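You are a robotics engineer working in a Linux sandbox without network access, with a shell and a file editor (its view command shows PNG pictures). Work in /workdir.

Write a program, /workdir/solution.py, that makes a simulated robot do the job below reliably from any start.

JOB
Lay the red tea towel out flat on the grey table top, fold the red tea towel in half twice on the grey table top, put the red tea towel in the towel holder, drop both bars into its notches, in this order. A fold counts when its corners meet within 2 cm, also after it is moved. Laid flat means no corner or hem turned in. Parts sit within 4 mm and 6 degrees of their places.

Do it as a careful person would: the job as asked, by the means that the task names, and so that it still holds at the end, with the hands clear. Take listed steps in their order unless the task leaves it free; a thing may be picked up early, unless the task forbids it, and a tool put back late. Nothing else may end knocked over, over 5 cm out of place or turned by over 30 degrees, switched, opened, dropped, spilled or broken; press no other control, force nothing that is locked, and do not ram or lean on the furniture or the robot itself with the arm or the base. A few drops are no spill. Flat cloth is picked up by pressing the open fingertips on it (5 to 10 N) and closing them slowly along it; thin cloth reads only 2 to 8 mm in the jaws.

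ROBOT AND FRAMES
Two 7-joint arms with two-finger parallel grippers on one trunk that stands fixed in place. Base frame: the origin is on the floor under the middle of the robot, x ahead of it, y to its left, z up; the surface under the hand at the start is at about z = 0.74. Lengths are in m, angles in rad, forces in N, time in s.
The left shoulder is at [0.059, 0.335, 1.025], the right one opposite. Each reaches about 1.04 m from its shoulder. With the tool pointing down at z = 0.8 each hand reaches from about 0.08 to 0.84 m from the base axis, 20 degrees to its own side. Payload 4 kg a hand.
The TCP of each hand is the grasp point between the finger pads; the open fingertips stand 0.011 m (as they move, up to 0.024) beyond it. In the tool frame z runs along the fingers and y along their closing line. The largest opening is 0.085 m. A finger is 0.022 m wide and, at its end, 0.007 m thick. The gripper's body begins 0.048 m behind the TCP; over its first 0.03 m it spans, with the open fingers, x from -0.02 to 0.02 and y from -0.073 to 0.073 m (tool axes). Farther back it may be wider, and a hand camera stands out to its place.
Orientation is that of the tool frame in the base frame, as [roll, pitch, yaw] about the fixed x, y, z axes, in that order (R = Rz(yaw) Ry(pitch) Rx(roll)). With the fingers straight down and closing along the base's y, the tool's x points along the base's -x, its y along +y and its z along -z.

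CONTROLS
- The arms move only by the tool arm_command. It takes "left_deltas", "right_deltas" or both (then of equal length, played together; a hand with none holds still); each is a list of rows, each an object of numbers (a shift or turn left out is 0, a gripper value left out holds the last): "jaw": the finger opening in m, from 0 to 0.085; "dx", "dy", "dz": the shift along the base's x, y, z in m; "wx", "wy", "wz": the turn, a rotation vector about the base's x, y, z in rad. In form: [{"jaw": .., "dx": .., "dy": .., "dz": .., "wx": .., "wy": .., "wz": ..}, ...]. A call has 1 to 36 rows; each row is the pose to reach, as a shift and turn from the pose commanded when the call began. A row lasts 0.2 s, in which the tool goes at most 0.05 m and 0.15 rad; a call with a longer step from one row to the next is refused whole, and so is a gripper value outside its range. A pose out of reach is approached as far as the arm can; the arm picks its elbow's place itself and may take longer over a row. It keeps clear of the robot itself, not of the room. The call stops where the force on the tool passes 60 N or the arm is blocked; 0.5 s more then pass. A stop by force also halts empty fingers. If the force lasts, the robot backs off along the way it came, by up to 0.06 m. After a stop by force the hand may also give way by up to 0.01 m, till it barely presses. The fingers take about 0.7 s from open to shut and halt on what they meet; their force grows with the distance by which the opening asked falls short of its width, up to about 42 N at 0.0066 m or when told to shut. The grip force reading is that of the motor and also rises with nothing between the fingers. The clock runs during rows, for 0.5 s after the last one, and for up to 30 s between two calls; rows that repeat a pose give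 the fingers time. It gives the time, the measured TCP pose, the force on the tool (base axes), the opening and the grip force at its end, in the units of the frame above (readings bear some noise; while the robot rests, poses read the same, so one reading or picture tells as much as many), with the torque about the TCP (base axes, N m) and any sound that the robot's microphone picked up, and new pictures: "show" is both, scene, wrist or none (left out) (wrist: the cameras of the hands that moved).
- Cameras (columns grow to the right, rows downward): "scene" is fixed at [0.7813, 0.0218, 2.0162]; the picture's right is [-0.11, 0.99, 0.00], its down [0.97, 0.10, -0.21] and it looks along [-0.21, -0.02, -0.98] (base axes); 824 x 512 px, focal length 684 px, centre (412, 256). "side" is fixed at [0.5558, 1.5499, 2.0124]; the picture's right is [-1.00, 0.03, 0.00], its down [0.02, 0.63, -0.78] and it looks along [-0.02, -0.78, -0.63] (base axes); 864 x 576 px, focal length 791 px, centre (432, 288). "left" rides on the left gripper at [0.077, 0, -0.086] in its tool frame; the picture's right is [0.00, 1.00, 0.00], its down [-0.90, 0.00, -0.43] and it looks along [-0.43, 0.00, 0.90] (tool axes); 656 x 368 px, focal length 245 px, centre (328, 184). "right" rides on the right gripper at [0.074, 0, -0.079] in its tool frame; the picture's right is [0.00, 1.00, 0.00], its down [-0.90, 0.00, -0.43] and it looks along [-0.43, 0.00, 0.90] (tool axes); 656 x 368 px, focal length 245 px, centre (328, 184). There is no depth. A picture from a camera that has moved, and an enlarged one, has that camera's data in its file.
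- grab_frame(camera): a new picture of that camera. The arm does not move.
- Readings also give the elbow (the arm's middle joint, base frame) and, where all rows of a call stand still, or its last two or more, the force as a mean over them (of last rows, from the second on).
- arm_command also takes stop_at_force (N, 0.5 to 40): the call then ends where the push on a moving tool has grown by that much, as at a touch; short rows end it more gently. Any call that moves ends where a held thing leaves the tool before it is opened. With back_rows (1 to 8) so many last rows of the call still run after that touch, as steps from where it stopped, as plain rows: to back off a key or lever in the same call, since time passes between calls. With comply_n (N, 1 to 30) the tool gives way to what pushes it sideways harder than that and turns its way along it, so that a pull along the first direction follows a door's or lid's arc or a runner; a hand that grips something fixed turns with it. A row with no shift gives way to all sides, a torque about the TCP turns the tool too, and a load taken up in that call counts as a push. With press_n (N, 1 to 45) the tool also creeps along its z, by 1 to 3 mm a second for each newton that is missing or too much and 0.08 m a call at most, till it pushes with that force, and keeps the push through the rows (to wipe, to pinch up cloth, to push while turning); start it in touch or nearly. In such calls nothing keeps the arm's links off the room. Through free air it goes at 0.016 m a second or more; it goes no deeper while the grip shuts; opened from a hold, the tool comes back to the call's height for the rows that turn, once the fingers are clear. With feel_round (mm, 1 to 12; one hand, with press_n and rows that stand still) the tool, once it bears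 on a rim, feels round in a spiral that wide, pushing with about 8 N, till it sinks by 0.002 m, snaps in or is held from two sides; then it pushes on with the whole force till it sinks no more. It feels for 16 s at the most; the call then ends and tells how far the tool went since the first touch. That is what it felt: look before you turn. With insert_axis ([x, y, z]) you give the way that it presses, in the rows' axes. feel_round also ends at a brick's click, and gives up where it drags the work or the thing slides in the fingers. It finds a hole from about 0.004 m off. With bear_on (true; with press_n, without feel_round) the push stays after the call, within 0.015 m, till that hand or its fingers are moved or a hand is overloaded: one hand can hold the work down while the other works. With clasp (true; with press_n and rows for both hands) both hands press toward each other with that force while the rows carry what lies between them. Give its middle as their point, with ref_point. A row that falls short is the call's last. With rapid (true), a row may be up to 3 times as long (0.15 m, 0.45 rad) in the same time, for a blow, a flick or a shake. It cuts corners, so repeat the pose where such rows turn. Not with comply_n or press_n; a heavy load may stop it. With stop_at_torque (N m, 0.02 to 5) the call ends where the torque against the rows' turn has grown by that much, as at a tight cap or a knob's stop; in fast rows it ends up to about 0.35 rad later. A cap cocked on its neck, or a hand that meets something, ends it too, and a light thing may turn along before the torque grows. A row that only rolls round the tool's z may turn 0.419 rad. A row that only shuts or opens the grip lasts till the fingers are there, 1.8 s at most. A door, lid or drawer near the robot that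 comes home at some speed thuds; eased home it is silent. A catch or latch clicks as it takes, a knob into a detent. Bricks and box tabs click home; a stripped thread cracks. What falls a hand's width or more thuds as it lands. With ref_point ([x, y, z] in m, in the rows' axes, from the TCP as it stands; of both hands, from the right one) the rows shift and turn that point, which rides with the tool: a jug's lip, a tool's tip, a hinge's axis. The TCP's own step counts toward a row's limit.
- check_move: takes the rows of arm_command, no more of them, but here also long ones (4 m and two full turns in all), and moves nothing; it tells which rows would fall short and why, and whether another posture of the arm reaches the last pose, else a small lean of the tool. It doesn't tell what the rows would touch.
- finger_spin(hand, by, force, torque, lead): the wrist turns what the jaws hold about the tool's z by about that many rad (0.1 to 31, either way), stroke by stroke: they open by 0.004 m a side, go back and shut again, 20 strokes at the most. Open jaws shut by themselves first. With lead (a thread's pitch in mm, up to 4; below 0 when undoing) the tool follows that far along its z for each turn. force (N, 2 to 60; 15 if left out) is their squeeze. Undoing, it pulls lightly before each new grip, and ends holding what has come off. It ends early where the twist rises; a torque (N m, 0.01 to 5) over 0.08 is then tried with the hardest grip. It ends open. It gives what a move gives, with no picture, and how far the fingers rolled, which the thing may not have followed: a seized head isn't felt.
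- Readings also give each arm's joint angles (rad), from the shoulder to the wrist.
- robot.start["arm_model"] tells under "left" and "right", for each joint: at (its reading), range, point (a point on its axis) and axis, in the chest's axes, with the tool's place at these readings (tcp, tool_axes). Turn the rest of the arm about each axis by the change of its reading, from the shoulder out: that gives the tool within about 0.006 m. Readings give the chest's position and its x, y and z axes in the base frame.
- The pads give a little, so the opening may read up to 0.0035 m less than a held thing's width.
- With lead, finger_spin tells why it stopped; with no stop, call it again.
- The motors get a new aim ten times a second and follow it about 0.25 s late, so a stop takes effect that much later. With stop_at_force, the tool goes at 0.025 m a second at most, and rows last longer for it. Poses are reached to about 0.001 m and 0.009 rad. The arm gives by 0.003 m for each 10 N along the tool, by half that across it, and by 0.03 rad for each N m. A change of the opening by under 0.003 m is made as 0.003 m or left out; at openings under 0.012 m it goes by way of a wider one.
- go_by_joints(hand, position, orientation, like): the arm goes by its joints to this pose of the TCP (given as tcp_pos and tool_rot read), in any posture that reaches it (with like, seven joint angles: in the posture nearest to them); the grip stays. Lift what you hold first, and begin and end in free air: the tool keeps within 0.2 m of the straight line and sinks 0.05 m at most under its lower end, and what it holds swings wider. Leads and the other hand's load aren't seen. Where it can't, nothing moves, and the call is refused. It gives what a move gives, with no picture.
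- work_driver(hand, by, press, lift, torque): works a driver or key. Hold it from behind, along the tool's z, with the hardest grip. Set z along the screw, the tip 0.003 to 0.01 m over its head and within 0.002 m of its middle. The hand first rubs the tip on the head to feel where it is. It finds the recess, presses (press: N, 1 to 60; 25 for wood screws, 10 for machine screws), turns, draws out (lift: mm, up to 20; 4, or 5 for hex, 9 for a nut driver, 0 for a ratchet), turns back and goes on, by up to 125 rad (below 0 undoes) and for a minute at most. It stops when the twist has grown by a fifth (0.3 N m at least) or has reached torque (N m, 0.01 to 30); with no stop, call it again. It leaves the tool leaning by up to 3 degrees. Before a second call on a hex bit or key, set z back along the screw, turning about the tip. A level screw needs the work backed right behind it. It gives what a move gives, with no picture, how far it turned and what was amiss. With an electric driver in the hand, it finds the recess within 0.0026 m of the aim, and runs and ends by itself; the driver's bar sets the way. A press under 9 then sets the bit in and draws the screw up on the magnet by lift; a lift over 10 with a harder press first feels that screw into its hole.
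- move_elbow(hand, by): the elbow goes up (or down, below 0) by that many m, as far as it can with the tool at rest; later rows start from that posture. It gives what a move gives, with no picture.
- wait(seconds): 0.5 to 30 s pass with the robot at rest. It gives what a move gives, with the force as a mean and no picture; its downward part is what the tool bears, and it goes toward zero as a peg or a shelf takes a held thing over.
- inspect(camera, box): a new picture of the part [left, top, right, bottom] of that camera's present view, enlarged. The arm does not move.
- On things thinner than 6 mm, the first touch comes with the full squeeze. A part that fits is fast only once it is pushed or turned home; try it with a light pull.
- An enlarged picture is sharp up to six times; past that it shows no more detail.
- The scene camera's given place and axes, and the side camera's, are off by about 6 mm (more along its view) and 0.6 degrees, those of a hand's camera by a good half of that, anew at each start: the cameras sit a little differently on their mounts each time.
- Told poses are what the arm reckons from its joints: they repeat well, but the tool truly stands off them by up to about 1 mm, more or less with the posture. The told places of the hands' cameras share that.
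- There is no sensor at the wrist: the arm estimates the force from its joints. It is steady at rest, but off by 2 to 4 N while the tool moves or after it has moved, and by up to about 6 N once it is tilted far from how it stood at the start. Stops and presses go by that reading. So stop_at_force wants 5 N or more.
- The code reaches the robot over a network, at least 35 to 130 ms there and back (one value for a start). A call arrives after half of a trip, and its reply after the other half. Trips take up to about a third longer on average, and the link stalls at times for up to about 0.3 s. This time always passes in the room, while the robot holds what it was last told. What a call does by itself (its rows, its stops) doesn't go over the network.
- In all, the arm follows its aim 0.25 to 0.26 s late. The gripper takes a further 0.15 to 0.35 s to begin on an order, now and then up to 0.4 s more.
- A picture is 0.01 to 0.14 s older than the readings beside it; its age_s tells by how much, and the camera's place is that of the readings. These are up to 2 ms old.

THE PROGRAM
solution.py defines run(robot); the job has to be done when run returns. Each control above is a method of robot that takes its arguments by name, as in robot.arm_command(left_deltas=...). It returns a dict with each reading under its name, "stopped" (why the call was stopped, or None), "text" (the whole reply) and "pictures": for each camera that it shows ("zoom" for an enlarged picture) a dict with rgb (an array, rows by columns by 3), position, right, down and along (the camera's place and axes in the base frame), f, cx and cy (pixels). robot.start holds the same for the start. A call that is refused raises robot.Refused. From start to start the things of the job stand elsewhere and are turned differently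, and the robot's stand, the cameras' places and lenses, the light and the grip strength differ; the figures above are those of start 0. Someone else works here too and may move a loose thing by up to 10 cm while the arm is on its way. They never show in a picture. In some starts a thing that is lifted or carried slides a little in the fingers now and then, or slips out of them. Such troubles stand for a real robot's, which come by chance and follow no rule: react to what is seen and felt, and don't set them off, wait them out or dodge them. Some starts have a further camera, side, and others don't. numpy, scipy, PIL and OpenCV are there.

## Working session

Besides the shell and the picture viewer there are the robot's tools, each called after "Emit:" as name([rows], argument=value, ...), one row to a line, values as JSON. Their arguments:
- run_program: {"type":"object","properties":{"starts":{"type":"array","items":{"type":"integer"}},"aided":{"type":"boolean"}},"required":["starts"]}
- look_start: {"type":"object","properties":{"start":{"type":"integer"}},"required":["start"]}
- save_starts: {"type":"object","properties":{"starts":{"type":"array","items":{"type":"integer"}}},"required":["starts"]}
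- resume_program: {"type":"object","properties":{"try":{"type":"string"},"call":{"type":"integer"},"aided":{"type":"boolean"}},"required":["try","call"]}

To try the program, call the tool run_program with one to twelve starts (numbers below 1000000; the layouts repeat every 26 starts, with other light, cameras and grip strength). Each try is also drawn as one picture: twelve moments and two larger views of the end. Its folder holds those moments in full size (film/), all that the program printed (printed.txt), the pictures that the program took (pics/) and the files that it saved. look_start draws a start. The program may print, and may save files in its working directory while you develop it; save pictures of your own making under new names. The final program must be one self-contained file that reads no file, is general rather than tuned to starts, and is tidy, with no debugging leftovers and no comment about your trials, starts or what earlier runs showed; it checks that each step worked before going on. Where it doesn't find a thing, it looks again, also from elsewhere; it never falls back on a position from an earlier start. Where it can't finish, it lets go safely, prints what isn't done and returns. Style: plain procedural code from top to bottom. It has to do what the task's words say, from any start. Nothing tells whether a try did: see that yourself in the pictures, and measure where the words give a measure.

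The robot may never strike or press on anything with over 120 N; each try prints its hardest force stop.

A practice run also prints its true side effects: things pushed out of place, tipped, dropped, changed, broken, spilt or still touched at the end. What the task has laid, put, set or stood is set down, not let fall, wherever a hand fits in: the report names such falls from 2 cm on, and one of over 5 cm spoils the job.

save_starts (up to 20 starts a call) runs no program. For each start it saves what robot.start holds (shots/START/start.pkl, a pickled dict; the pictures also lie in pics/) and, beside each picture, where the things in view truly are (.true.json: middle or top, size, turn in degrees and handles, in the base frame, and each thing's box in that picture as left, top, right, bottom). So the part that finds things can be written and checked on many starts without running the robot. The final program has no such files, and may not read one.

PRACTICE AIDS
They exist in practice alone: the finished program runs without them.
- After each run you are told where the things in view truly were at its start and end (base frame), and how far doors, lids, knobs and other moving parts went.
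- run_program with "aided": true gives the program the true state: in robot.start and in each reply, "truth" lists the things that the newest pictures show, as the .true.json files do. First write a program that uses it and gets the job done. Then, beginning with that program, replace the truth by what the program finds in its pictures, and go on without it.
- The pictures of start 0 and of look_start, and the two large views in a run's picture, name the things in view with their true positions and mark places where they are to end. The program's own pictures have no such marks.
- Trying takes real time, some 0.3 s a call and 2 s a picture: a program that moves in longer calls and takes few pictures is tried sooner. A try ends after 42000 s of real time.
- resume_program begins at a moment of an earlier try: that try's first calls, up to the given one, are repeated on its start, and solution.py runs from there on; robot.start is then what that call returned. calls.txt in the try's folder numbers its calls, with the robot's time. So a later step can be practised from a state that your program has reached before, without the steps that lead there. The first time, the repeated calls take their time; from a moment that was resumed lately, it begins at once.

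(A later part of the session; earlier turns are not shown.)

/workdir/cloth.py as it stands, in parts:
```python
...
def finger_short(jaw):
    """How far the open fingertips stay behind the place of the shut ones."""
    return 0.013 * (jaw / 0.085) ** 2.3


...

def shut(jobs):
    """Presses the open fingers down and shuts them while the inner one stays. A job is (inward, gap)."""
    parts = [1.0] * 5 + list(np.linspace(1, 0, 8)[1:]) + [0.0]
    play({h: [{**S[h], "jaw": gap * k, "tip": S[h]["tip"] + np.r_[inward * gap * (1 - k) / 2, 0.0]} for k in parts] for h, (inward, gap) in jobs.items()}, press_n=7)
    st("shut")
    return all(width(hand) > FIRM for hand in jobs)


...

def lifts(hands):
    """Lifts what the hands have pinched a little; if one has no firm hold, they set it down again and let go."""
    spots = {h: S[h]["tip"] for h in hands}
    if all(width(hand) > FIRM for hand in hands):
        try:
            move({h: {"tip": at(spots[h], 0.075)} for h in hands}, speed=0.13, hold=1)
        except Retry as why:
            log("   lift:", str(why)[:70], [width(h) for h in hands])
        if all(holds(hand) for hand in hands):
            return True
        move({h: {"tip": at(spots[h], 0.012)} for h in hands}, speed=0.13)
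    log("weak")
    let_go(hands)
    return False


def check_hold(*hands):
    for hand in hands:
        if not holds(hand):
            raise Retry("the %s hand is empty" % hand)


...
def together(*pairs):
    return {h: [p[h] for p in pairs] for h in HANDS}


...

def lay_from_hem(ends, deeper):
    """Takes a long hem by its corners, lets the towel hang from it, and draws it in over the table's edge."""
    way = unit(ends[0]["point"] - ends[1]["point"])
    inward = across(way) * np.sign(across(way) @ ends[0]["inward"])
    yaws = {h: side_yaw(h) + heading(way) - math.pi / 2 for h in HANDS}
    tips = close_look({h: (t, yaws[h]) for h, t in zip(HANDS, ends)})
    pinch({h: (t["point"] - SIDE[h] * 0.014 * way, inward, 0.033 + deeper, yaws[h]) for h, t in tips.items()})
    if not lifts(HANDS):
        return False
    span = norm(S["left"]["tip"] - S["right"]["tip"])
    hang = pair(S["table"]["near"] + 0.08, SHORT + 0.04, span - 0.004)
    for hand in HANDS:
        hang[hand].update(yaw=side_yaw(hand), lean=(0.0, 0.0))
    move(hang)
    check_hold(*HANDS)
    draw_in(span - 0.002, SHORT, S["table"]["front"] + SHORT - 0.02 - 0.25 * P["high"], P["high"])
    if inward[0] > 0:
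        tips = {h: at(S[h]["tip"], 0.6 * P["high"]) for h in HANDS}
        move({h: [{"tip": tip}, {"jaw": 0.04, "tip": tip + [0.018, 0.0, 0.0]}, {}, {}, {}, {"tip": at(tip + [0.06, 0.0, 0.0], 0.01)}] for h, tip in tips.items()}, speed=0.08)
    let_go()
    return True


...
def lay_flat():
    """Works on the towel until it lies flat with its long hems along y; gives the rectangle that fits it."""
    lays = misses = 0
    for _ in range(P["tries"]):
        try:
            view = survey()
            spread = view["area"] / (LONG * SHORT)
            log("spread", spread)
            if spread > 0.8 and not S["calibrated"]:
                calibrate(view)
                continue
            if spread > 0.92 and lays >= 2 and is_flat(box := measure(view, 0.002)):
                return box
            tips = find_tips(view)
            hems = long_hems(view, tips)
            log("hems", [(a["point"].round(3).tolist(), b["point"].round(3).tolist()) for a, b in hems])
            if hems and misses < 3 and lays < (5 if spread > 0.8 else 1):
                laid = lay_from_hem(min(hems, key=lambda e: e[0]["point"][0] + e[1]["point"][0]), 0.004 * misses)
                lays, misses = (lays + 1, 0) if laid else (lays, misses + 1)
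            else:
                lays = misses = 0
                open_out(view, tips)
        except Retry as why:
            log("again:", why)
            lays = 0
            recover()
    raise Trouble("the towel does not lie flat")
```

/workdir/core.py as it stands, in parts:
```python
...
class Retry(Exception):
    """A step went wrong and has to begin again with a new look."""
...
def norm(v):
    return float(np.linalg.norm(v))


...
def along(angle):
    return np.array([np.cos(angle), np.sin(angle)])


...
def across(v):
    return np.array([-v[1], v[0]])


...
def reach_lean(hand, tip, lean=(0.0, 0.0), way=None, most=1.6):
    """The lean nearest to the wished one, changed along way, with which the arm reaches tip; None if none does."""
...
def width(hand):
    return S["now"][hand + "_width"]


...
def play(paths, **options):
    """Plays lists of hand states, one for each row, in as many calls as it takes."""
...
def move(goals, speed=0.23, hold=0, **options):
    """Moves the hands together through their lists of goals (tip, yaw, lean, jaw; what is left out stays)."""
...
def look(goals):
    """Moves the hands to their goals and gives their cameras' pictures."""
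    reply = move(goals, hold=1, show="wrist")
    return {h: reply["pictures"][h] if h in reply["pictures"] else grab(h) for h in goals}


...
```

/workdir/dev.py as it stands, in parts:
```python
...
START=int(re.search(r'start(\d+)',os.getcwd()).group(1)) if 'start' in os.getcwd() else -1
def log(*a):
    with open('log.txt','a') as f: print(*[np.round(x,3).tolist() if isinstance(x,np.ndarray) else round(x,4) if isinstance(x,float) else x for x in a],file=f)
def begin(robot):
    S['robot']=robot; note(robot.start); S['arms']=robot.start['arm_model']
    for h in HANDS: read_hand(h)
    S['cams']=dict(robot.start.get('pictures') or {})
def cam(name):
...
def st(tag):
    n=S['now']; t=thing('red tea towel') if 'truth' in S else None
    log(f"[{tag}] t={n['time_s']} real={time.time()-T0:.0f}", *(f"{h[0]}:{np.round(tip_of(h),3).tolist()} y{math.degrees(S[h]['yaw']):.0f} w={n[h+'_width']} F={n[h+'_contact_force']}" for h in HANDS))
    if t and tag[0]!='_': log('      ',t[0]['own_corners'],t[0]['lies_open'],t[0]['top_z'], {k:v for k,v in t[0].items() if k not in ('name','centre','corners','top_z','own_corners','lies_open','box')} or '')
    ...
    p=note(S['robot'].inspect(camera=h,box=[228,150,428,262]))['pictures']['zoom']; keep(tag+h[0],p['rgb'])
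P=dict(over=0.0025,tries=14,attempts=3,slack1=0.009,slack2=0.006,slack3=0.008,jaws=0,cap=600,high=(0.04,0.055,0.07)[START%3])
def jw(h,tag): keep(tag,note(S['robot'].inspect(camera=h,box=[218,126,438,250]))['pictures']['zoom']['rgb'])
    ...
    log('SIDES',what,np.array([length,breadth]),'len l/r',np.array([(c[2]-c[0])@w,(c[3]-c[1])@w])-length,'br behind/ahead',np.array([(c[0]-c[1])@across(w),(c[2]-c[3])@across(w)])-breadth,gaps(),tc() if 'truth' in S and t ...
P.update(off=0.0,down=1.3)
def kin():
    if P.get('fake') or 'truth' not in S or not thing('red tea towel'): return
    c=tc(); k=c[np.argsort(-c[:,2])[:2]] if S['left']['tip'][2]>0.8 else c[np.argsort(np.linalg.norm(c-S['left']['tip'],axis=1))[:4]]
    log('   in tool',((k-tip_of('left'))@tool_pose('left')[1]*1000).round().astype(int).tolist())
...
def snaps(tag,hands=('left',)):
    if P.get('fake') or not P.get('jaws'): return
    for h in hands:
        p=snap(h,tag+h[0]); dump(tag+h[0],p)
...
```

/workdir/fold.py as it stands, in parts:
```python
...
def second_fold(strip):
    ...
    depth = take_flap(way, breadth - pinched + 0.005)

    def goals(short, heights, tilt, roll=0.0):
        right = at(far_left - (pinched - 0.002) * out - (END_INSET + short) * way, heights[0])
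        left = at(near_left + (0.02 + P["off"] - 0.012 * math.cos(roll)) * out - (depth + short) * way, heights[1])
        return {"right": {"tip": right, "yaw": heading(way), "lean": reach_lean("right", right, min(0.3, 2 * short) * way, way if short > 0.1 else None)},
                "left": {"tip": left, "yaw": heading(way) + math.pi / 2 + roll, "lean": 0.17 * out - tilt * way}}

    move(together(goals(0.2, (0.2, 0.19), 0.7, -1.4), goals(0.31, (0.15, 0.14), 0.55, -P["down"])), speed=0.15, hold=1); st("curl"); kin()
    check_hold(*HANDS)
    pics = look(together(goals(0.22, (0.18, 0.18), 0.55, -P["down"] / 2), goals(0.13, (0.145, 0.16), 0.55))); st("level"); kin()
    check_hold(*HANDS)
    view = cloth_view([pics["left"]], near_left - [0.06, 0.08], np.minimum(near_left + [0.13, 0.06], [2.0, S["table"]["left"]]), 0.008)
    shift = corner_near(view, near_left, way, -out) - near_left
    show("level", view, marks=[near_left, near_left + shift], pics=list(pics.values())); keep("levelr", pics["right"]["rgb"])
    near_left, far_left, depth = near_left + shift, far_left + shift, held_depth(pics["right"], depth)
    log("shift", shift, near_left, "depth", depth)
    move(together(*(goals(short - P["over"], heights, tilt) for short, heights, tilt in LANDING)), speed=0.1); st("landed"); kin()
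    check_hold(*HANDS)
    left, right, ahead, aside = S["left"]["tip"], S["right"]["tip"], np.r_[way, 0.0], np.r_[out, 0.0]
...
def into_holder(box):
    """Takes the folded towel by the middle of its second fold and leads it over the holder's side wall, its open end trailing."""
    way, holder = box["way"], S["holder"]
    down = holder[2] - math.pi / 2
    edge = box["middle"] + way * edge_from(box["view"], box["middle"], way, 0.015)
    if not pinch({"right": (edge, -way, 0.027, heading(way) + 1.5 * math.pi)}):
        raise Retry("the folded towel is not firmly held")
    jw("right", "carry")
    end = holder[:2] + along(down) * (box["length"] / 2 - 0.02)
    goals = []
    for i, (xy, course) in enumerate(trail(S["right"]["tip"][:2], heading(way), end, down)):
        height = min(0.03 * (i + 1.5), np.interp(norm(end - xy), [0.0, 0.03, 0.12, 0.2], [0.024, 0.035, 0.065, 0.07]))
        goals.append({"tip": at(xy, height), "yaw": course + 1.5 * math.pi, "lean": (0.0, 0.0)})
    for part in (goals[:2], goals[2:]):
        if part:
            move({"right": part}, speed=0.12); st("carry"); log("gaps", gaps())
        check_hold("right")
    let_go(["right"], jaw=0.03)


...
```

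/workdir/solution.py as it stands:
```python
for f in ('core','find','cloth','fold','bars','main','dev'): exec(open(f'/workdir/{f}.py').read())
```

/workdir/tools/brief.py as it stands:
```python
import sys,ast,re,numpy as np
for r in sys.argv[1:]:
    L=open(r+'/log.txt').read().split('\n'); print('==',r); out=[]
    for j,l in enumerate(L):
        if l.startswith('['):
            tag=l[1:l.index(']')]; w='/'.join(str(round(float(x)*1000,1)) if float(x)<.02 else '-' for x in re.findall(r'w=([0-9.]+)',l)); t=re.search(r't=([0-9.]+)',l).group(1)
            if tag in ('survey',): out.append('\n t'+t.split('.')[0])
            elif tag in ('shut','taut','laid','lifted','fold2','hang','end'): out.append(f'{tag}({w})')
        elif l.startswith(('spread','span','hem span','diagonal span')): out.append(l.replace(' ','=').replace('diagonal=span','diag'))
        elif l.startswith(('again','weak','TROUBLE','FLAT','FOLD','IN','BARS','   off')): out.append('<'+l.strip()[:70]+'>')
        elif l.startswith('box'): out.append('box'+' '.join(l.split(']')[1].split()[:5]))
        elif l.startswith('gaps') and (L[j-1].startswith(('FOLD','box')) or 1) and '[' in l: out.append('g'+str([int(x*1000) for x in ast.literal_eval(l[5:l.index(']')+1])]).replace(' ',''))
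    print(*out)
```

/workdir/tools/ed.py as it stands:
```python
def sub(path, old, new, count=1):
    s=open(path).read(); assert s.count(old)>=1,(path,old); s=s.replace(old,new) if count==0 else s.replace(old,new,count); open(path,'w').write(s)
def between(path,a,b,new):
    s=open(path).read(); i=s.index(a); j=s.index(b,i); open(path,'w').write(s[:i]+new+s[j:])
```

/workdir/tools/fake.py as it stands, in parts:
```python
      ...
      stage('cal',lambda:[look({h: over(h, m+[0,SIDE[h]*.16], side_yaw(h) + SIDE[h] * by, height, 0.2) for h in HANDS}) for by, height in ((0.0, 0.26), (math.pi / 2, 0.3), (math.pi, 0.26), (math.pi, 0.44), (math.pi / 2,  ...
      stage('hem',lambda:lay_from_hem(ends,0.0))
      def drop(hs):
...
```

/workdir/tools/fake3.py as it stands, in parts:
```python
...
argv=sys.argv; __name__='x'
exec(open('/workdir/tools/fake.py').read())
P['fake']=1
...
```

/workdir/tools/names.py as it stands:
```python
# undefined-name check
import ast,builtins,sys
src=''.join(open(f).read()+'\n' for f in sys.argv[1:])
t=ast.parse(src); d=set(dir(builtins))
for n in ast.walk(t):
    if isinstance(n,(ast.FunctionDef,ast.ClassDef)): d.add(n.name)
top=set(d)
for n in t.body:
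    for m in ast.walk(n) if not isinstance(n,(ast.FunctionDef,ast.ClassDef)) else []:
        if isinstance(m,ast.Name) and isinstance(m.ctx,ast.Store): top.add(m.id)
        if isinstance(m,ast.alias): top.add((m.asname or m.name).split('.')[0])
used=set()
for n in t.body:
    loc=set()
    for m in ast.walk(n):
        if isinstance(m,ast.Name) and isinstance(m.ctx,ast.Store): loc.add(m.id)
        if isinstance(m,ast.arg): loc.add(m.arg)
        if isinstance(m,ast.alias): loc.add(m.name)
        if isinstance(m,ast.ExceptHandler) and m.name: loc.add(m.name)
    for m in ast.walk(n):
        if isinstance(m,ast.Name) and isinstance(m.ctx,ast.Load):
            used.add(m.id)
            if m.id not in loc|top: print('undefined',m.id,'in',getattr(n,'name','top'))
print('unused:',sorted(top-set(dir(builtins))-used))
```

```bash
cd /workdir && cp tools/cloth_075.py cloth.py && cat > /tmp/e.py <<'EOF'
exec(open('tools/ed.py').read())
between('cloth.py','def shut(jobs):','def lifts(hands):','''def squeeze(jobs, parts):
    """Presses the open fingers on the cloth and takes the outer one to these parts of its gap, while the inner one stays.

    A job is (the inner finger's place, inward, gap, yaw)."""
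    goals, ways = {}, {}
    for hand, (spot, inward, gap, yaw) in jobs.items():
        closing = across(along(yaw)) * np.sign(across(along(yaw)) @ inward)
        xy = spot - closing * gap / 2
        lean = reach_lean(hand, at(xy, 0.0), way=along(yaw), most=0.75)
        lean = reach_lean(hand, at(xy, 0.0)) if lean is None else lean
        if lean is None:
            raise Retry("the towel is out of reach")
        low = 0.007 - finger_short(gap) + 0.011 * math.sin(norm(lean))
        goals[hand] = [{"tip": at(xy, 0.06), "yaw": yaw, "lean": lean, "jaw": gap}, {"tip": at(xy, 0.018)}, {"tip": at(xy, low)}]
        ways[hand] = np.r_[closing * gap / 2, 0.0]
    move(goals, speed=0.18)
    play({h: [{**S[h], "jaw": S[h]["jaw"] * k, "tip": S[h]["tip"] + (1 - k) * way} for k in [1.0] * 5 + list(parts)] for h, way in ways.items()}, press_n=7)


def pinch(jobs):
    """Takes the cloth's edge, the outer finger starting just off it. A job is (edge, inward, depth, yaw)."""
    squeeze({h: (edge + depth * inward, inward, depth + 0.012, yaw) for h, (edge, inward, depth, yaw) in jobs.items()}, np.r_[np.linspace(1, 0, 8)[1:], 0.0])
    st("shut")
    return all(width(hand) > FIRM for hand in jobs)


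def curl_up(jobs):
    """Puckers the cloth just inside its hem and smooths it again, so that the hem curls up and can be taken without being doubled."""
    gap, least = P["curl"]
    parts = np.r_[np.linspace(1, least, 7)[1:], least, least, np.linspace(least, 1, 7)[1:], 1.0]
    squeeze({h: (edge + (0.012 + gap) * inward, inward, gap, yaw) for h, (edge, inward, _, yaw) in jobs.items()}, parts); st("smooth")
    move({h: {"tip": at(S[h]["tip"], 0.03)} for h in jobs}); st("curled"); snaps("curled", HANDS)


''')
sub('cloth.py','def lay_from_hem(ends, deeper):','def lay_from_hem(ends, deeper, curl):')
sub('cloth.py','''    pinch({h: (t["point"] - SIDE[h] * 0.014 * way, inward, 0.033 + deeper, yaws[h]) for h, t in tips.items()})
''','''    jobs = {h: (t["point"] - SIDE[h] * 0.014 * way, inward, (P["tipup"] if curl else 0.033) + deeper, yaws[h]) for h, t in tips.items()}
    if curl:
        curl_up(jobs)
    pinch(jobs)
''')
sub('cloth.py','''0.004 * misses)''','''0.004 * misses, lays in P["curl_lays"] and not misses)''')
sub('fold.py','''-way, 0.027, heading''','''-way, P["carry"], heading''')
sub('fold.py','''    move(together(goals(0.2, (0.2, 0.19), 0.7, -1.4), goals(0.31, (0.15, 0.14), 0.55, -P["down"])), speed=0.15, hold=1); st("curl"); kin()
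    check_hold(*HANDS)
    pics = look(together(goals(0.22, (0.18, 0.18), 0.55, -P["down"] / 2), goals(0.13, (0.145, 0.16), 0.55))); st("level"); kin()
''','''    if P["down"]:
        move(together(goals(0.2, (0.2, 0.19), 0.7, -1.4), goals(0.31, (0.15, 0.14), 0.55, -P["down"])), speed=0.15, hold=1); st("curl"); kin()
        check_hold(*HANDS)
        pics = look(together(goals(0.22, (0.18, 0.18), 0.55, -P["down"] / 2), goals(0.13, (0.145, 0.16), 0.55))); st("level"); kin()
    else:
        pics = look(goals(0.13, (0.145, 0.16), 0.55)); st("level"); kin()
''')
sub('dev.py',"cap=600,high=(0.04,0.055,0.07)[START%3])","cap=560)")
sub('dev.py',"P.update(off=0.0,down=1.3)","""BATCH=[0,1,2,3,5,7,8,11,13,14,16,18]
V=BATCH.index(START) if START in BATCH else 0
P.update(off=0.0,over=0.006,down=(0,0,0,1.3)[V%4],curl=((0.044,0.27),(0.038,0.0))[V%2],tipup=(0.033,0.033,0.03)[V%3],curl_lays=((1,),(0,1),(1,))[V//4],carry=(0.02,0.027,0.034)[(V+V//3)%3])""")
sub('dev.py',"    S['cams']=dict(robot.start.get('pictures') or {})","    S['cams']=dict(robot.start.get('pictures') or {}); log(P)")
sub('tools/fake.py','lay_from_hem(ends,0.0)','lay_from_hem(ends,0.0,True)')
EOF
python3 /tmp/e.py && grep -n "shut(\|aside" cloth.py fold.py | head; cat > tools/build.py <<'EOF'
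import sys
src=''.join(open(f'/workdir/{f}.py').read().rstrip('\n')+'\n\n\n' for f in ('core','find','cloth','fold','bars','main','dev'))
open('/workdir/solution.py','w').write(src.rstrip('\n')+'\n')
EOF
python3 tools/build.py; python3 tools/names.py solution.py; time python3 tools/fake.py flat,fold,bars
```

```text
cloth.py:235:    """The yaw that pinches a tip so that the cloth will face the other hand at yaw pi, and how far reach turns it aside."""
fold.py:133:    left, right, ahead, aside = S["left"]["tip"], S["right"]["tip"], np.r_[way, 0.0], np.r_[out, 0.0]
fold.py:135:          "right": [{"jaw": 0.012, "tip": right + 0.002 * aside + 0.001 * UP}, {}, {}, {}, {}, {}, {"tip": at(right + 0.002 * aside, 0.05)}, {"tip": at(right - 0.03 * ahead, 0.12)}]})
unused: ['jaws', 'on_plane', 'restore', 'saved_view', 'set_table', 'sidelook', 'zoom']
(0.578, 0.026) sv:e1 openl:e6 openr:[l4 0.10] cal:e1 hem: pd: f1:[l4 0.10]e1 K:g49e1 f2:g39 lk: in:[([0.001, -0.101], 0)] fb: bar: bar:e4
(0.678, -0.424) sv: openl:e2d6 openr:e1 cal:e1 hem: pd: f1: K:g49 f2:g37 lk: in:[([0.002, -0.102], 1)] fb: bar: bar:
(0.578, -0.374) sv: openl:[r4 0.09]e1 openr:[r4 0.09]e2d7 cal:e2d5 hem: pd: f1:[r4 0.10] K:g49e1 f2:g37 lk:e1d7 in:[([0.0, -0.103], 0)] fb: bar:e1 bar:e1
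(0.678, 0.026) sv: openl:e2d7 openr: cal:e1d6 hem: pd: f1: K:g49 f2:g39 lk: in:w21e1[([0.003, -0.105], 2)] fb: bar:e1 bar:
(0.778, 0.026) sv: openl: openr:e1 cal: hem: pd: f1: K:g49 f2:g37 lk: in:w30[([0.003, -0.104], 2)] fb: bar:e1 bar:
(0.578, -0.174) sv: openl:[l4 0.08]e3d7 openr:[r4 0.09]e1 cal:e2 hem: pd:e2 f1: K:g49 f2:g37[l4 0.10] lk: in:[([0.001, -0.101], 0)] fb: bar: bar:
(0.728, -0.324) sv: openl:e4 openr: cal:e2d5 hem: pd: f1: K:g49 f2:g37 lk: in:[([0.002, -0.101], 1)] fb: bar: bar:
(0.728, -0.024) sv: openl: openr: cal:e3 hem:e1 pd: f1: K:g49 f2:g39 lk: in:[([0.003, -0.104], 2)] fb: bar: bar:
(0.628, -0.024) sv:e2 openl:e1 openr: cal:e2d5 hem: pd: f1: K:g49 f2:g37 lk: in:[([0.002, -0.102], 1)] fb: bar: bar:
(0.678, -0.074) sv:[r7 0.09]e1d5 openl:e4d7 openr: cal:e1d6 hem: pd: f1:e1 K:g49 f2:g37 lk: in:[([0.003, -0.105], 2)] fb: bar: bar:
(0.578, -0.274) sv: openl:[l4 0.09]e3 openr:[r4 0.08]e5 cal: hem: pd: f1: K:g49 f2:g33 lk: in:[([0.001, -0.103], 0)] fb: bar: bar:
(0.778, -0.224) sv: openl:e1d4 openr: cal:e1 hem: pd: f1: K:g49 f2:g37 lk: in:[([0.003, -0.104], 2)] fb: bar: bar:
(0.628, -0.224) sv: openl:e5d7 openr:[r4 0.08]e2d7 cal:e2 hem: pd: f1: K:g49 f2:g33 lk: in:[([0.002, -0.102], 1)] fb: bar: bar:
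(0.778, -0.124) sv: openl:e1 openr:e1 cal: hem: pd: f1: K:g49 f2:g35 lk: in:[([0.003, -0.104], 2)] fb: bar: bar:
real	1m42.122s
user	1m39.748s
sys	0m0.244s
```

```bash
cd /workdir && cat > /tmp/e.py <<'EOF'
exec(open('tools/ed.py').read())
sub('cloth.py','lays in P["curl_lays"] and not misses)','lays in P["curl_lays"] and not misses and curl_left())')
sub('dev.py',"cap=560)","cap=510)")
sub('dev.py',"slack1=0.009,slack2=0.006,slack3=0.008","slack1=0.009,slack2=0.012,slack3=0.02")
open('dev.py','a').write('''def curl_left():
    P['curls']=P.get('curls',0)+1; return P['curls']<=len(P['curl_lays'])+1
''')
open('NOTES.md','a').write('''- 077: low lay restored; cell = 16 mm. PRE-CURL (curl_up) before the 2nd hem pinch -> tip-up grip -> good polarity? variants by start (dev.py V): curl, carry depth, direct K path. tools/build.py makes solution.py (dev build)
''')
EOF
python3 /tmp/e.py; python3 tools/build.py; python3 tools/names.py solution.py; python3 -c "
import ast;ast.parse(open('solution.py').read())"
```

```text
unused: ['jaws', 'on_plane', 'restore', 'saved_view', 'set_table', 'sidelook', 'zoom']
```

Emit:
run_program(starts=[0,1,2,3,5,7,8,11,13,14,16,18], aided=true)

```text
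start 0: the program ran to its end; ended at 346 s after 131 calls; force stops 0; side effects: none; picture: runs/077_start0/film.png
truly, at the start (base frame, m): red tea towel middle [0.424, 0.136, 0.764], its own corners [[0.403, 0.217, 0.745], [0.323, 0.13, 0.741], [0.355, 0.019, 0.758], [0.584, 0.217, 0.746]], 20% lying open; grey table top top [0.578, 0.026, 0.74], turned -90.0 degrees; towel holder top [0.518, -0.274, 0.748], turned -90.0 degrees; dark wooden bar middle [0.284, -0.263, 0.751], turned -5.0 degrees; dark wooden bar middle [0.341, -0.274, 0.751], turned -180.0 degrees; towel holder middle [0.518, -0.274, 0.77], turned -90.0 degrees
truly, at the end (base frame, m): red tea towel middle [0.52, -0.264, 0.751], its own corners [[0.439, -0.143, 0.76], [0.439, -0.143, 0.753], [0.442, -0.143, 0.75], [0.443, -0.143, 0.749]], 26% lying open; grey table top top [0.578, 0.026, 0.74], turned -90.0 degrees; towel holder top [0.518, -0.274, 0.748], turned -90.0 degrees; dark wooden bar middle [0.517, -0.343, 0.793], turned -90.0 degrees; dark wooden bar middle [0.518, -0.203, 0.793], turned 90.0 degrees; tap handle middle [0.428, 0.774, 0.892], turned -90.0 degrees; ribbed cover nut middle [0.468, 0.774, 0.852], turned -90.0 degrees; scrap dish middle [0.343, 0.634, 0.751], turned -90.0 degrees; towel holder middle [0.518, -0.274, 0.77], turned -90.0 degrees; leaflet middle [0.746, 0.774, 0.873], turned -90.0 degrees
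The towel lies folded in the holder, and both bars sit in their notches.

start 1: the program ran to its end; ended at 529 s after 193 calls; force stops 0; side effects: none; picture: runs/077_start1/film.png
truly, at the start (base frame, m): red tea towel middle [0.559, -0.349, 0.765], its own corners [[0.542, -0.246, 0.746], [0.435, -0.323, 0.741], [0.511, -0.495, 0.741], [0.708, -0.268, 0.741]], 22% lying open; grey table top top [0.678, -0.424, 0.74], turned -90.0 degrees; towel holder top [0.618, -0.724, 0.748], turned -90.0 degrees; dark wooden bar middle [0.386, -0.74, 0.751], turned -4.0 degrees; dark wooden bar middle [0.456, -0.742, 0.751], turned -179.0 degrees; scrap dish middle [0.443, 0.184, 0.751], turned -90.0 degrees; tap handle middle [0.528, 0.324, 0.892], turned -90.0 degrees; ribbed cover nut middle [0.568, 0.324, 0.852], turned -90.0 degrees
truly, at the end (base frame, m): red tea towel middle [0.548, -0.256, 0.741], its own corners [[0.705, -0.014, 0.755], [0.378, -0.016, 0.741], [0.378, -0.45, 0.743], [0.712, -0.453, 0.759]], 93% lying open; grey table top top [0.678, -0.424, 0.74], turned -90.0 degrees; towel holder top [0.618, -0.724, 0.748], turned -90.0 degrees; dark wooden bar middle [0.386, -0.74, 0.751], turned -4.0 degrees; dark wooden bar middle [0.456, -0.742, 0.751], turned -179.0 degrees; scrap dish middle [0.443, 0.184, 0.751], turned -90.0 degrees; tap handle middle [0.528, 0.324, 0.892], turned -90.0 degrees; ribbed cover nut middle [0.568, 0.324, 0.852], turned -90.0 degrees
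Not done: laying, folding and stowing the towel; dropping the bars into their notches (time cap).

start 2: the program ran to its end; ended at 539 s after 182 calls; force stops 0; side effects: none; picture: runs/077_start2/film.png
truly, at the start (base frame, m): red tea towel middle [0.565, -0.261, 0.766], its own corners [[0.564, -0.181, 0.745], [0.472, -0.272, 0.743], [0.509, -0.384, 0.743], [0.692, -0.176, 0.741]], 18% lying open; grey table top top [0.678, -0.374, 0.74], turned -90.0 degrees; towel holder top [0.618, -0.674, 0.748], turned -90.0 degrees; dark wooden bar middle [0.381, -0.644, 0.751], turned -178.0 degrees; dark wooden bar middle [0.453, -0.625, 0.751], turned 178.0 degrees; scrap dish middle [0.443, 0.234, 0.751], turned -90.0 degrees; tap handle middle [0.528, 0.374, 0.892], turned -90.0 degrees; towel holder middle [0.618, -0.674, 0.77], turned -90.0 degrees; ribbed cover nut middle [0.568, 0.374, 0.852], turned -90.0 degrees
truly, at the end (base frame, m): red tea towel middle [0.457, -0.513, 0.764], its own corners [[0.406, -0.58, 0.767], [0.499, -0.446, 0.78], [0.444, -0.501, 0.747], [0.427, -0.6, 0.774]], 19% lying open; grey table top top [0.678, -0.374, 0.74], turned -90.0 degrees; towel holder top [0.618, -0.674, 0.748], turned -90.0 degrees; dark wooden bar middle [0.381, -0.644, 0.751], turned -178.0 degrees; dark wooden bar middle [0.453, -0.625, 0.751], turned 178.0 degrees; scrap dish middle [0.443, 0.234, 0.751], turned -90.0 degrees; towel holder middle [0.618, -0.674, 0.77], turned -90.0 degrees
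Not done: laying, folding and stowing the towel; dropping the bars into their notches (time cap).

start 3: the program ran to its end; ended at 211 s after 68 calls; force stops 0; side effects: none; picture: runs/077_start3/film.png
truly, at the start (base frame, m): red tea towel middle [0.623, -0.325, 0.766], its own corners [[0.62, -0.239, 0.751], [0.535, -0.325, 0.745], [0.6, -0.336, 0.793], [0.773, -0.271, 0.741]], 16% lying open; grey table top top [0.678, -0.424, 0.74], turned -90.0 degrees; towel holder top [0.618, -0.724, 0.748], turned -90.0 degrees; dark wooden bar middle [0.367, -0.697, 0.751], turned 178.0 degrees; dark wooden bar middle [0.454, -0.747, 0.751], turned -176.0 degrees; towel holder middle [0.618, -0.724, 0.77], turned -90.0 degrees; scrap dish middle [0.443, 0.184, 0.751], turned -90.0 degrees
truly, at the end (base frame, m): red tea towel middle [0.591, -0.249, 0.758], its own corners [[0.497, -0.201, 0.741], [0.69, -0.237, 0.741], [0.577, -0.262, 0.742], [0.545, -0.243, 0.741]], 19% lying open; grey table top top [0.678, -0.424, 0.74], turned -90.0 degrees; towel holder top [0.618, -0.724, 0.748], turned -90.0 degrees; dark wooden bar middle [0.367, -0.697, 0.751], turned 178.0 degrees; dark wooden bar middle [0.454, -0.747, 0.751], turned -176.0 degrees; scrap dish middle [0.443, 0.184, 0.751], turned -90.0 degrees; tap handle middle [0.528, 0.324, 0.892], turned -90.0 degrees; ribbed cover nut middle [0.568, 0.324, 0.852], turned -90.0 degrees; scaled cartridge middle [0.516, 0.469, 0.774], turned -90.0 degrees
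Not done: laying, folding and stowing the towel; dropping the bars into their notches (the towel does not lie flat).

start 5: the program ran to its end; ended at 541 s after 190 calls; force stops 0; side effects: none; picture: runs/077_start5/film.png
truly, at the start (base frame, m): red tea towel middle [0.52, 0.228, 0.767], its own corners [[0.498, 0.309, 0.741], [0.44, 0.201, 0.742], [0.504, 0.187, 0.786], [0.647, 0.336, 0.749]], 17% lying open; grey table top top [0.678, 0.026, 0.74], turned -90.0 degrees; towel holder top [0.618, -0.274, 0.748], turned -90.0 degrees; dark wooden bar middle [0.394, -0.242, 0.751], turned 178.0 degrees; dark wooden bar middle [0.445, -0.279, 0.751], turned 179.0 degrees; towel holder middle [0.618, -0.274, 0.77], turned -90.0 degrees
truly, at the end (base frame, m): red tea towel middle [0.507, 0.209, 0.758], its own corners [[0.492, 0.256, 0.743], [0.431, 0.182, 0.745], [0.577, 0.144, 0.741], [0.687, 0.231, 0.748]], 21% lying open; grey table top top [0.678, 0.026, 0.74], turned -90.0 degrees; towel holder top [0.618, -0.274, 0.748], turned -90.0 degrees; dark wooden bar middle [0.394, -0.242, 0.751], turned 178.0 degrees; dark wooden bar middle [0.445, -0.279, 0.751], turned 179.0 degrees; towel holder middle [0.618, -0.274, 0.77], turned -90.0 degrees
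Not done: laying, folding and stowing the towel; dropping the bars into their notches (time cap).

start 7: the program ran to its end; ended at 515 s after 204 calls; force stops 0; side effects: none; picture: runs/077_start7/film.png
truly, at the start (base frame, m): red tea towel middle [0.447, -0.008, 0.765], its own corners [[0.405, 0.076, 0.741], [0.352, -0.029, 0.741], [0.446, -0.041, 0.786], [0.6, 0.091, 0.743]], 21% lying open; grey table top top [0.578, -0.174, 0.74], turned -90.0 degrees; towel holder top [0.518, -0.474, 0.748], turned -90.0 degrees; dark wooden bar middle [0.271, -0.492, 0.751], turned -179.0 degrees; dark wooden bar middle [0.327, -0.404, 0.751], turned -176.0 degrees; towel holder middle [0.518, -0.474, 0.77], turned -90.0 degrees
truly, at the end (base frame, m): red tea towel middle [0.517, -0.461, 0.752], its own corners [[0.428, -0.343, 0.755], [0.432, -0.341, 0.75], [0.438, -0.34, 0.75], [0.438, -0.341, 0.749]], 26% lying open; grey table top top [0.578, -0.174, 0.74], turned -90.0 degrees; towel holder top [0.518, -0.474, 0.748], turned -90.0 degrees; dark wooden bar middle [0.271, -0.492, 0.751], turned -179.0 degrees; dark wooden bar middle [0.519, -0.544, 0.793], turned -90.0 degrees; scrap dish middle [0.343, 0.434, 0.751], turned -90.0 degrees; towel holder middle [0.518, -0.474, 0.77], turned -90.0 degrees; scaled cartridge middle [0.416, 0.719, 0.774], turned -90.0 degrees; leaflet middle [0.746, 0.574, 0.873], turned -90.0 degrees
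Not done: dropping the bars into their notches (time cap).

start 8: the program ran to its end; ended at 534 s after 195 calls; force stops 0; side effects: none; picture: runs/077_start8/film.png
truly, at the start (base frame, m): red tea towel middle [0.452, -0.046, 0.768], its own corners [[0.458, 0.04, 0.741], [0.369, -0.033, 0.741], [0.373, -0.175, 0.769], [0.607, -0.019, 0.741]], 19% lying open; grey table top top [0.578, -0.174, 0.74], turned -90.0 degrees; towel holder top [0.518, -0.474, 0.748], turned -90.0 degrees; dark wooden bar middle [0.264, -0.445, 0.751], turned 178.0 degrees; dark wooden bar middle [0.332, -0.449, 0.751], turned 173.0 degrees; towel holder middle [0.518, -0.474, 0.77], turned -90.0 degrees
truly, at the end (base frame, m): red tea towel middle [0.465, 0.129, 0.752], its own corners [[0.542, 0.233, 0.743], [0.511, 0.232, 0.742], [0.411, -0.089, 0.741], [0.385, -0.07, 0.752]], 27% lying open; grey table top top [0.578, -0.174, 0.74], turned -90.0 degrees; towel holder top [0.518, -0.474, 0.748], turned -90.0 degrees; dark wooden bar middle [0.264, -0.445, 0.751], turned 178.0 degrees; dark wooden bar middle [0.332, -0.449, 0.751], turned 173.0 degrees; towel holder middle [0.518, -0.474, 0.77], turned -90.0 degrees; scrap dish middle [0.343, 0.434, 0.751], turned -90.0 degrees; leaflet middle [0.747, 0.574, 0.873], turned -90.0 degrees
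Not done: laying, folding and stowing the towel; dropping the bars into their notches (time cap).

start 11: the program ran to its end; ended at 533 s after 211 calls; force stops 0; side effects: none; picture: runs/077_start11/film.png
truly, at the start (base frame, m): red tea towel middle [0.568, -0.104, 0.767], its own corners [[0.526, -0.025, 0.742], [0.468, -0.141, 0.744], [0.629, -0.243, 0.741], [0.663, 0.013, 0.741]], 20% lying open; grey table top top [0.678, -0.324, 0.74], turned -90.0 degrees; towel holder top [0.618, -0.624, 0.748], turned -90.0 degrees; dark wooden bar middle [0.376, -0.602, 0.751], turned 172.0 degrees; dark wooden bar middle [0.454, -0.64, 0.751], turned -178.0 degrees; towel holder middle [0.618, -0.624, 0.77], turned -90.0 degrees
truly, at the end (base frame, m): red tea towel middle [0.63, -0.619, 0.754], its own corners [[0.544, -0.498, 0.755], [0.542, -0.492, 0.749], [0.519, -0.493, 0.753], [0.646, -0.6, 0.752]], 26% lying open; grey table top top [0.678, -0.324, 0.74], turned -90.0 degrees; towel holder top [0.618, -0.624, 0.748], turned -90.0 degrees; dark wooden bar middle [0.618, -0.694, 0.793], turned 90.0 degrees; dark wooden bar middle [0.454, -0.64, 0.751], turned -178.0 degrees; towel holder middle [0.618, -0.624, 0.77], turned -90.0 degrees
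Not done: dropping the bars into their notches (time cap).

start 13: the program ran to its end; ended at 349 s after 136 calls; force stops 0; side effects: none; picture: runs/077_start13/film.png
truly, at the start (base frame, m): red tea towel middle [0.476, 0.128, 0.765], its own corners [[0.43, 0.209, 0.746], [0.386, 0.098, 0.741], [0.46, 0.003, 0.782], [0.596, 0.232, 0.741]], 19% lying open; grey table top top [0.628, -0.024, 0.74], turned -90.0 degrees; towel holder top [0.568, -0.324, 0.748], turned -90.0 degrees; dark wooden bar middle [0.334, -0.237, 0.751], turned 6.0 degrees; dark wooden bar middle [0.403, -0.319, 0.751], turned -180.0 degrees; towel holder middle [0.568, -0.324, 0.77], turned -90.0 degrees
truly, at the end (base frame, m): red tea towel middle [0.568, -0.319, 0.751], its own corners [[0.488, -0.195, 0.752], [0.489, -0.194, 0.75], [0.484, -0.213, 0.767], [0.493, -0.194, 0.758]], 26% lying open; grey table top top [0.628, -0.024, 0.74], turned -90.0 degrees; towel holder top [0.568, -0.324, 0.748], turned -90.0 degrees; dark wooden bar middle [0.569, -0.393, 0.793], turned 90.0 degrees; dark wooden bar middle [0.566, -0.253, 0.793], turned 90.0 degrees; tap handle middle [0.478, 0.724, 0.892], turned -90.0 degrees; ribbed cover nut middle [0.518, 0.724, 0.852], turned -90.0 degrees; scrap dish middle [0.393, 0.584, 0.751], turned -90.0 degrees; scaled cartridge middle [0.466, 0.869, 0.774], turned -90.0 degrees; towel holder middle [0.568, -0.324, 0.77], turned -90.0 degrees; leaflet middle [0.796, 0.724, 0.873], turned -90.0 degrees
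The towel lies folded in the holder, and both bars sit in their notches.

start 14: the program ran to its end; ended at 549 s after 217 calls; force stops 0; side effects: none; picture: runs/077_start14/film.png
truly, at the start (base frame, m): red tea towel middle [0.596, 0.083, 0.766], its own corners [[0.569, 0.173, 0.743], [0.493, 0.073, 0.748], [0.56, 0.077, 0.801], [0.763, 0.145, 0.742]], 18% lying open; grey table top top [0.728, -0.024, 0.74], turned -90.0 degrees; towel holder top [0.668, -0.324, 0.748], turned -90.0 degrees; dark wooden bar middle [0.418, -0.329, 0.751], turned 176.0 degrees; dark wooden bar middle [0.501, -0.328, 0.751], turned -176.0 degrees; towel holder middle [0.668, -0.324, 0.77], turned -90.0 degrees
truly, at the end (base frame, m): red tea towel middle [0.663, -0.32, 0.751], its own corners [[0.554, -0.223, 0.762], [0.554, -0.225, 0.752], [0.555, -0.222, 0.751], [0.556, -0.223, 0.749]], 26% lying open; grey table top top [0.728, -0.024, 0.74], turned -90.0 degrees; towel holder top [0.661, -0.324, 0.748], turned -76.0 degrees; dark wooden bar middle [0.713, 0.13, 0.753], turned 84.0 degrees; dark wooden bar middle [0.677, -0.393, 0.793], turned -76.0 degrees; scrap dish middle [0.493, 0.584, 0.751], turned -90.0 degrees
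Not done: dropping the bars into their notches (time cap).

start 16: the program ran to its end; ended at 475 s after 179 calls; force stops 0; side effects: none; picture: runs/077_start16/film.png
truly, at the start (base frame, m): red tea towel middle [0.606, 0.187, 0.766], its own corners [[0.61, 0.281, 0.741], [0.519, 0.189, 0.741], [0.571, 0.169, 0.803], [0.74, 0.25, 0.743]], 18% lying open; grey table top top [0.678, 0.026, 0.74], turned -90.0 degrees; towel holder top [0.618, -0.274, 0.748], turned -90.0 degrees; dark wooden bar middle [0.371, -0.27, 0.751], turned 1.0 degrees; dark wooden bar middle [0.436, -0.282, 0.751], turned -179.0 degrees; towel holder middle [0.618, -0.274, 0.77], turned -90.0 degrees
truly, at the end (base frame, m): red tea towel middle [0.623, -0.269, 0.752], its own corners [[0.54, -0.151, 0.766], [0.548, -0.148, 0.752], [0.545, -0.147, 0.75], [0.548, -0.148, 0.749]], 25% lying open; grey table top top [0.678, 0.026, 0.74], turned -90.0 degrees; towel holder top [0.618, -0.274, 0.748], turned -90.0 degrees; dark wooden bar middle [0.619, -0.344, 0.793], turned 90.0 degrees; dark wooden bar middle [0.618, -0.205, 0.793], turned -90.0 degrees; scrap dish middle [0.443, 0.634, 0.751], turned -90.0 degrees; towel holder middle [0.618, -0.274, 0.77], turned -90.0 degrees
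The towel lies folded in the holder, and both bars sit in their notches.

start 18: the program ran to its end; ended at 368 s after 141 calls; force stops 0; side effects: none; picture: runs/077_start18/film.png
truly, at the start (base frame, m): red tea towel middle [0.668, 0.224, 0.764], its own corners [[0.637, 0.311, 0.741], [0.563, 0.198, 0.741], [0.614, 0.089, 0.749], [0.753, 0.318, 0.746]], 20% lying open; grey table top top [0.778, 0.026, 0.74], turned -90.0 degrees; towel holder top [0.718, -0.274, 0.748], turned -90.0 degrees; dark wooden bar middle [0.472, -0.304, 0.751], turned 178.0 degrees; dark wooden bar middle [0.541, -0.281, 0.751], turned -172.0 degrees
truly, at the end (base frame, m): red tea towel middle [0.713, -0.27, 0.752], its own corners [[0.621, -0.17, 0.761], [0.626, -0.151, 0.761], [0.629, -0.148, 0.752], [0.634, -0.149, 0.749]], 26% lying open; grey table top top [0.778, 0.026, 0.74], turned -90.0 degrees; towel holder top [0.718, -0.274, 0.748], turned -90.0 degrees; dark wooden bar middle [0.719, -0.344, 0.793], turned 90.0 degrees; dark wooden bar middle [0.718, -0.204, 0.793], turned -90.0 degrees; scrap dish middle [0.543, 0.634, 0.751], turned -90.0 degrees; towel holder middle [0.718, -0.274, 0.77], turned -90.0 degrees
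The towel lies folded in the holder, and both bars sit in their notches.
```

```bash
cd /workdir; python3 tools/brief.py runs/077_start{0,1,2,3,5,7} | sed 's/<off[^>]*>//g' | cut -c1-420
```

```text
== runs/077_start0

 t13 spread=0.2043 shut(2.3/-) hang(2.3/-) shut(2.3/2.3)   diag=0.5873 taut(2.3/2.3) laid(2.3/2.3) shut(2.3/1.7)   hem=span=0.4352 taut(2.3/1.7) laid(2.3/1.7) 
 t96 spread=0.9507 
 t117 spread=0.9575 shut(6.3/6.9) laid(1.7/2.3) 
 t144 spread=1.0107 shut(3.3/2.3) laid(2.6/2.3) 
 t179 spread=1.0246 box89.6 0.4927 0.357 0.0089 0.0044 g[341,347,490,484,604,589] box89.8 0.4908 0.3557 0.0051 0.0059 <FLAT> shut(2.3/2.6) hang(2.3/2.6) laid(2.3/2.6) <FOLD1> 
 t213 box89.9 0.495 0.1781 0.0073 0.0078 g[25,4,498,485,498,485] box89.7 0.4932 0.1762 0.0074 0.0086 shut(-/2.6) <FOLD2> g[10,2,14,2,13,4] box-89.8 0.2476 0.1786 0.0034 0.0042 shut(-/4.0) g[10,2,14,2,12,4] g[7,1,12,4,10,6] <IN> g[7,1,12,4,10,6] box-91.8 0.2456 0.1782 0.003 0.0027 <BARS> end(-/-) g[7,1,12,4,10,6]
== runs/077_start1

 t15 spread=0.2299 shut(-/2.1) hang(-/2.1) shut(1.6/2.1) <weak> shut(2.3/2.1)   diag=0.5892 taut(2.3/2.1) laid(2.3/2.1) shut(2.3/2.1)   hem=span=0.4387 taut(2.3/2.1) laid(2.3/2.1) 
 t113 spread=0.8123 
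 t135 spread=0.8151 shut(2.3/9.7) laid(2.3/9.7) 
 t163 spread=0.9487 shut(2.3/3.2) laid(2.3/3.2) 
 t196 spread=0.8911 shut(2.3/8.7) laid(2.3/8.7) 
 t223 spread=0.953 box89.2 0.4579 0.357 0.0067 0.005 g[345,330,438,434,553,550] box89.3 0.4577 0.3562 0.0068 0.0046 shut(2.3/3.2) laid(2.3/3.2) 
 t251 spread=0.954 box87.6 0.461 0.354 0.0081 0.0074 g[336,349,434,420,561,533] box87.7 0.4598 0.3535 0.0076 0.007 shut(2.3/9.7) laid(2.3/9.7) 
 t279 spread=0.9541 box90.1 0.4579 0.3577 0.0063 0.005 g[346,334,440,432,553,553] box90.0 0.457 0.3578 0.0075 0.005 shut(-/3.2) hang(-/2.8) shut(2.3/2.8)   diag=0.5776 taut(2.3/2.8) laid(2.3/2.8) shut(2.3/5.5)   hem=span=0.4206 taut(2.3/2.8) laid(2.3/2.8) 
 t366 spread=0.8316 shut(2.3/7.1) laid(2.3/5.3) 
 t392 spread=0.9481 shut(2.3/3.2) laid(2.3/3.2) 
 t425 spread=0.9538 box90.4 0.4591 0.356 0.0077 0.0062 g[337,350,434,413,558,532] box90.6 0.4569 0.3554 0.0068 0.007 shut(2.3/3.2) laid(2.3/3.2) 
 t453 spread=0.9498 box90.9 0.4553 0.358 0.0073 0.006 g[343,331,439,436,555,550] box91.0 0.4551 0.3579 0.0078 0.0054 shut(2.3/3.2) laid(2.3/3.2) 
 t482 spread=0.9524 box90.1 0.458 0.3565 0.0097 0.0052 g[331,349,433,422,561,531] box90.3 0.4561 0.3565 0.0101 0.006 shut(2.3/2.8) laid(2.3/2.8) <TROUBLE time cap> end(-/-) g[327,334,439,434,545,550]
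== runs/077_start2

 t15 spread=0.1857 shut(-/1.5) <weak> shut(-/2.5) hang(-/2.5) shut(1.5/2.5) <weak> shut(2.5/2.5)   diag=0.5805 taut(2.5/2.5) laid(2.5/2.5) shut(2.5/2.5)   hem=span=0.428 taut(2.5/2.5) laid(2.5/2.5) 
 t125 spread=0.8107 
 t146 spread=0.8103 shut(3.5/2.5) laid(2.5/2.5) 
 t175 spread=0.9345 shut(2.5/2.0) laid(2.5/2.0) 
 t208 spread=1.0227 box90.0 0.4933 0.3551 0.0084 0.0068 g[349,346,476,496,607,588] box90.1 0.4904 0.3535 0.0069 0.0064 <FLAT> shut(4.0/1.5) <weak> shut(2.5/4.0) hang(2.5/2.7) laid(2.5/2.7) <FOLD1> 
 t249 box90.0 0.5007 0.1767 0.0093 0.0071 g[11,20,493,495,506,482] box90.0 0.497 0.1743 0.0089 0.0069 shut(-/4.7) 
 t316 spread=0.1874 shut(-/2.7) hang(-/2.7) shut(7.5/2.7)   diag=0.433 taut(3.5/2.7) laid(2.7/2.7) hang(2.7/-) shut(2.7/2.5)   diag=0.4533 taut(3.2/2.5) laid(2.7/2.5) hang(-/2.5) shut(2.5/2.5)   diag=0.5356 taut(2.5/2.5) laid(2.5/2.5) shut(2.0/2.5)   hem=span=0.4664 taut(2.0/2.5) laid(2.0/2.5) 
 t495 spread=0.7909 shut(2.5/6.0) <TROUBLE time cap>     end(-/-) g[164,104,30,84,90,170]
== runs/077_start3

 t15 spread=0.1758 shut(-/5.3) hang(-/3.6) <again: no free end> 
 t67 spread=0.1825 <again: the towel is not where it was> 
 t78 spread=0.1829 <again: the towel is not where it was> 
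 t89 spread=0.183 <again: the towel is not where it was> 
 t100 spread=0.1827 <again: the towel is not where it was> 
 t111 spread=0.1828 <again: the towel is not where it was> 
 t122 spread=0.1827 <again: the towel is not where it was> 
 t132 spread=0.1819 <again: the towel is not where it was> 
 t143 spread=0.1818 <again: the towel is not where it was> 
 t154 spread=0.1818 <again: the towel is not where it was> 
 t166 spread=0.1826 <again: the towel is not where it was> 
 t178 spread=0.183 <again: the towel is not where it was> 
 t189 spread=0.1823 <again: the towel is not where it was> 
 t200 spread=0.1827 <again: the towel is not where it was> <TROUBLE the towel does not lie flat> end(-/-) g[196,37,64,116,101,145]
== runs/077_start5

 t11 spread=0.1686 shut(2.1/-) hang(1.7/-) shut(1.7/2.1)   diag=0.5341 taut(1.7/2.1) laid(1.7/2.1) hang(1.7/-) shut(1.7/2.3)   diag=0.5309 taut(1.7/2.3) laid(1.7/2.1) hang(1.7/-) shut(1.7/2.3)   diag=0.5425 taut(1.7/2.3) laid(1.7/2.3) 
 t181 spread=0.5893 shut(2.3/-)  hang(2.1/-) shut(2.1/2.3) diag=0.5924 taut(2.3/2.3) laid(2.1/2.3) shut(2.1/2.3)   hem=span=0.4499 taut(2.3/2.3) laid(2.3/2.3) 
 t265 spread=0.9072 
 t286 spread=0.9181 shut(2.3/2.1) laid(2.3/2.1) 
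 t319 spread=0.9171 shut(4.8/6.3) laid(2.3/6.3) 
 t353 spread=0.9212 box88.9 0.4883 0.3237 0.0144 0.0071 g[280,279,482,475,574,533] box89.0 0.4865 0.3224 0.013 0.0075 shut(6.7/3.2) laid(2.7/3.2) 
 t382 spread=0.9263 box87.9 0.4929 0.3232 0.0144 0.0057 g[277,279,481,474,574,531] box88.1 0.4899 0.3216 0.0134 0.006 shut(2.3/3.2) laid(2.3/3.2) 
 t409 spread=0.9346 box87.6 0.4951 0.3239 0.0151 0.0066 g[277,280,489,473,576,535] box87.6 0.4928 0.323 0.0136 0.0073 shut(3.6/3.6) laid(3.6/3.2) 
 t437 spread=0.9382 box90.2 0.4925 0.3264 0.0142 0.006 g[277,297,482,475,574,541] box90.3 0.4918 0.3245 0.0134 0.0066 shut(2.7/-) hang(2.7/-) <again: a place to be looked at is out of reach> 
 t479 spread=0.2284 shut(2.3/-) hang(2.3/-) <TROUBLE time cap> end(-/-) g[96,140,197,151,141,261]
== runs/077_start7

 t15 spread=0.207 shut(2.4/-) hang(2.4/-) shut(2.4/2.4)   diag=0.5889 taut(2.4/2.4) laid(2.4/2.4) shut(2.4/2.0)   hem=span=0.436 taut(2.4/2.0) laid(2.4/1.6) 
 t97 spread=0.88 
 t122 spread=0.8673 shut(2.4/2.0) laid(2.4/2.0) 
 t157 spread=1.0176 shut(2.4/2.4) laid(2.4/2.4) 
 t190 spread=1.0266 box86.9 0.4955 0.3553 0.004 0.0056 g[353,347,482,497,606,598] box86.9 0.4926 0.3535 0.0044 0.0062 <FLAT> shut(2.8/2.4) hang(2.8/2.4) laid(2.8/2.4) <FOLD1> 
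 t225 box89.9 0.498 0.1797 0.0067 0.0056 g[9,5,495,495,499,491] box89.9 0.495 0.1774 0.0055 0.0074 shut(-/4.8) <FOLD2> g[7,5,12,4,10,7] box-88.7 0.239 0.1845 0.0054 0.0083 shut(-/4.4) g[8,4,12,4,10,8] g[7,1,12,6,12,6] <IN> g[7,1,12,6,12,6] box-90.3 0.2452 0.1812 0.0048 0.0033 <again: no loose bar is seen> <again: no loose bar is seen> <again: no loose bar is seen> <again: no loose bar is seen> <again: no loose bar is
```

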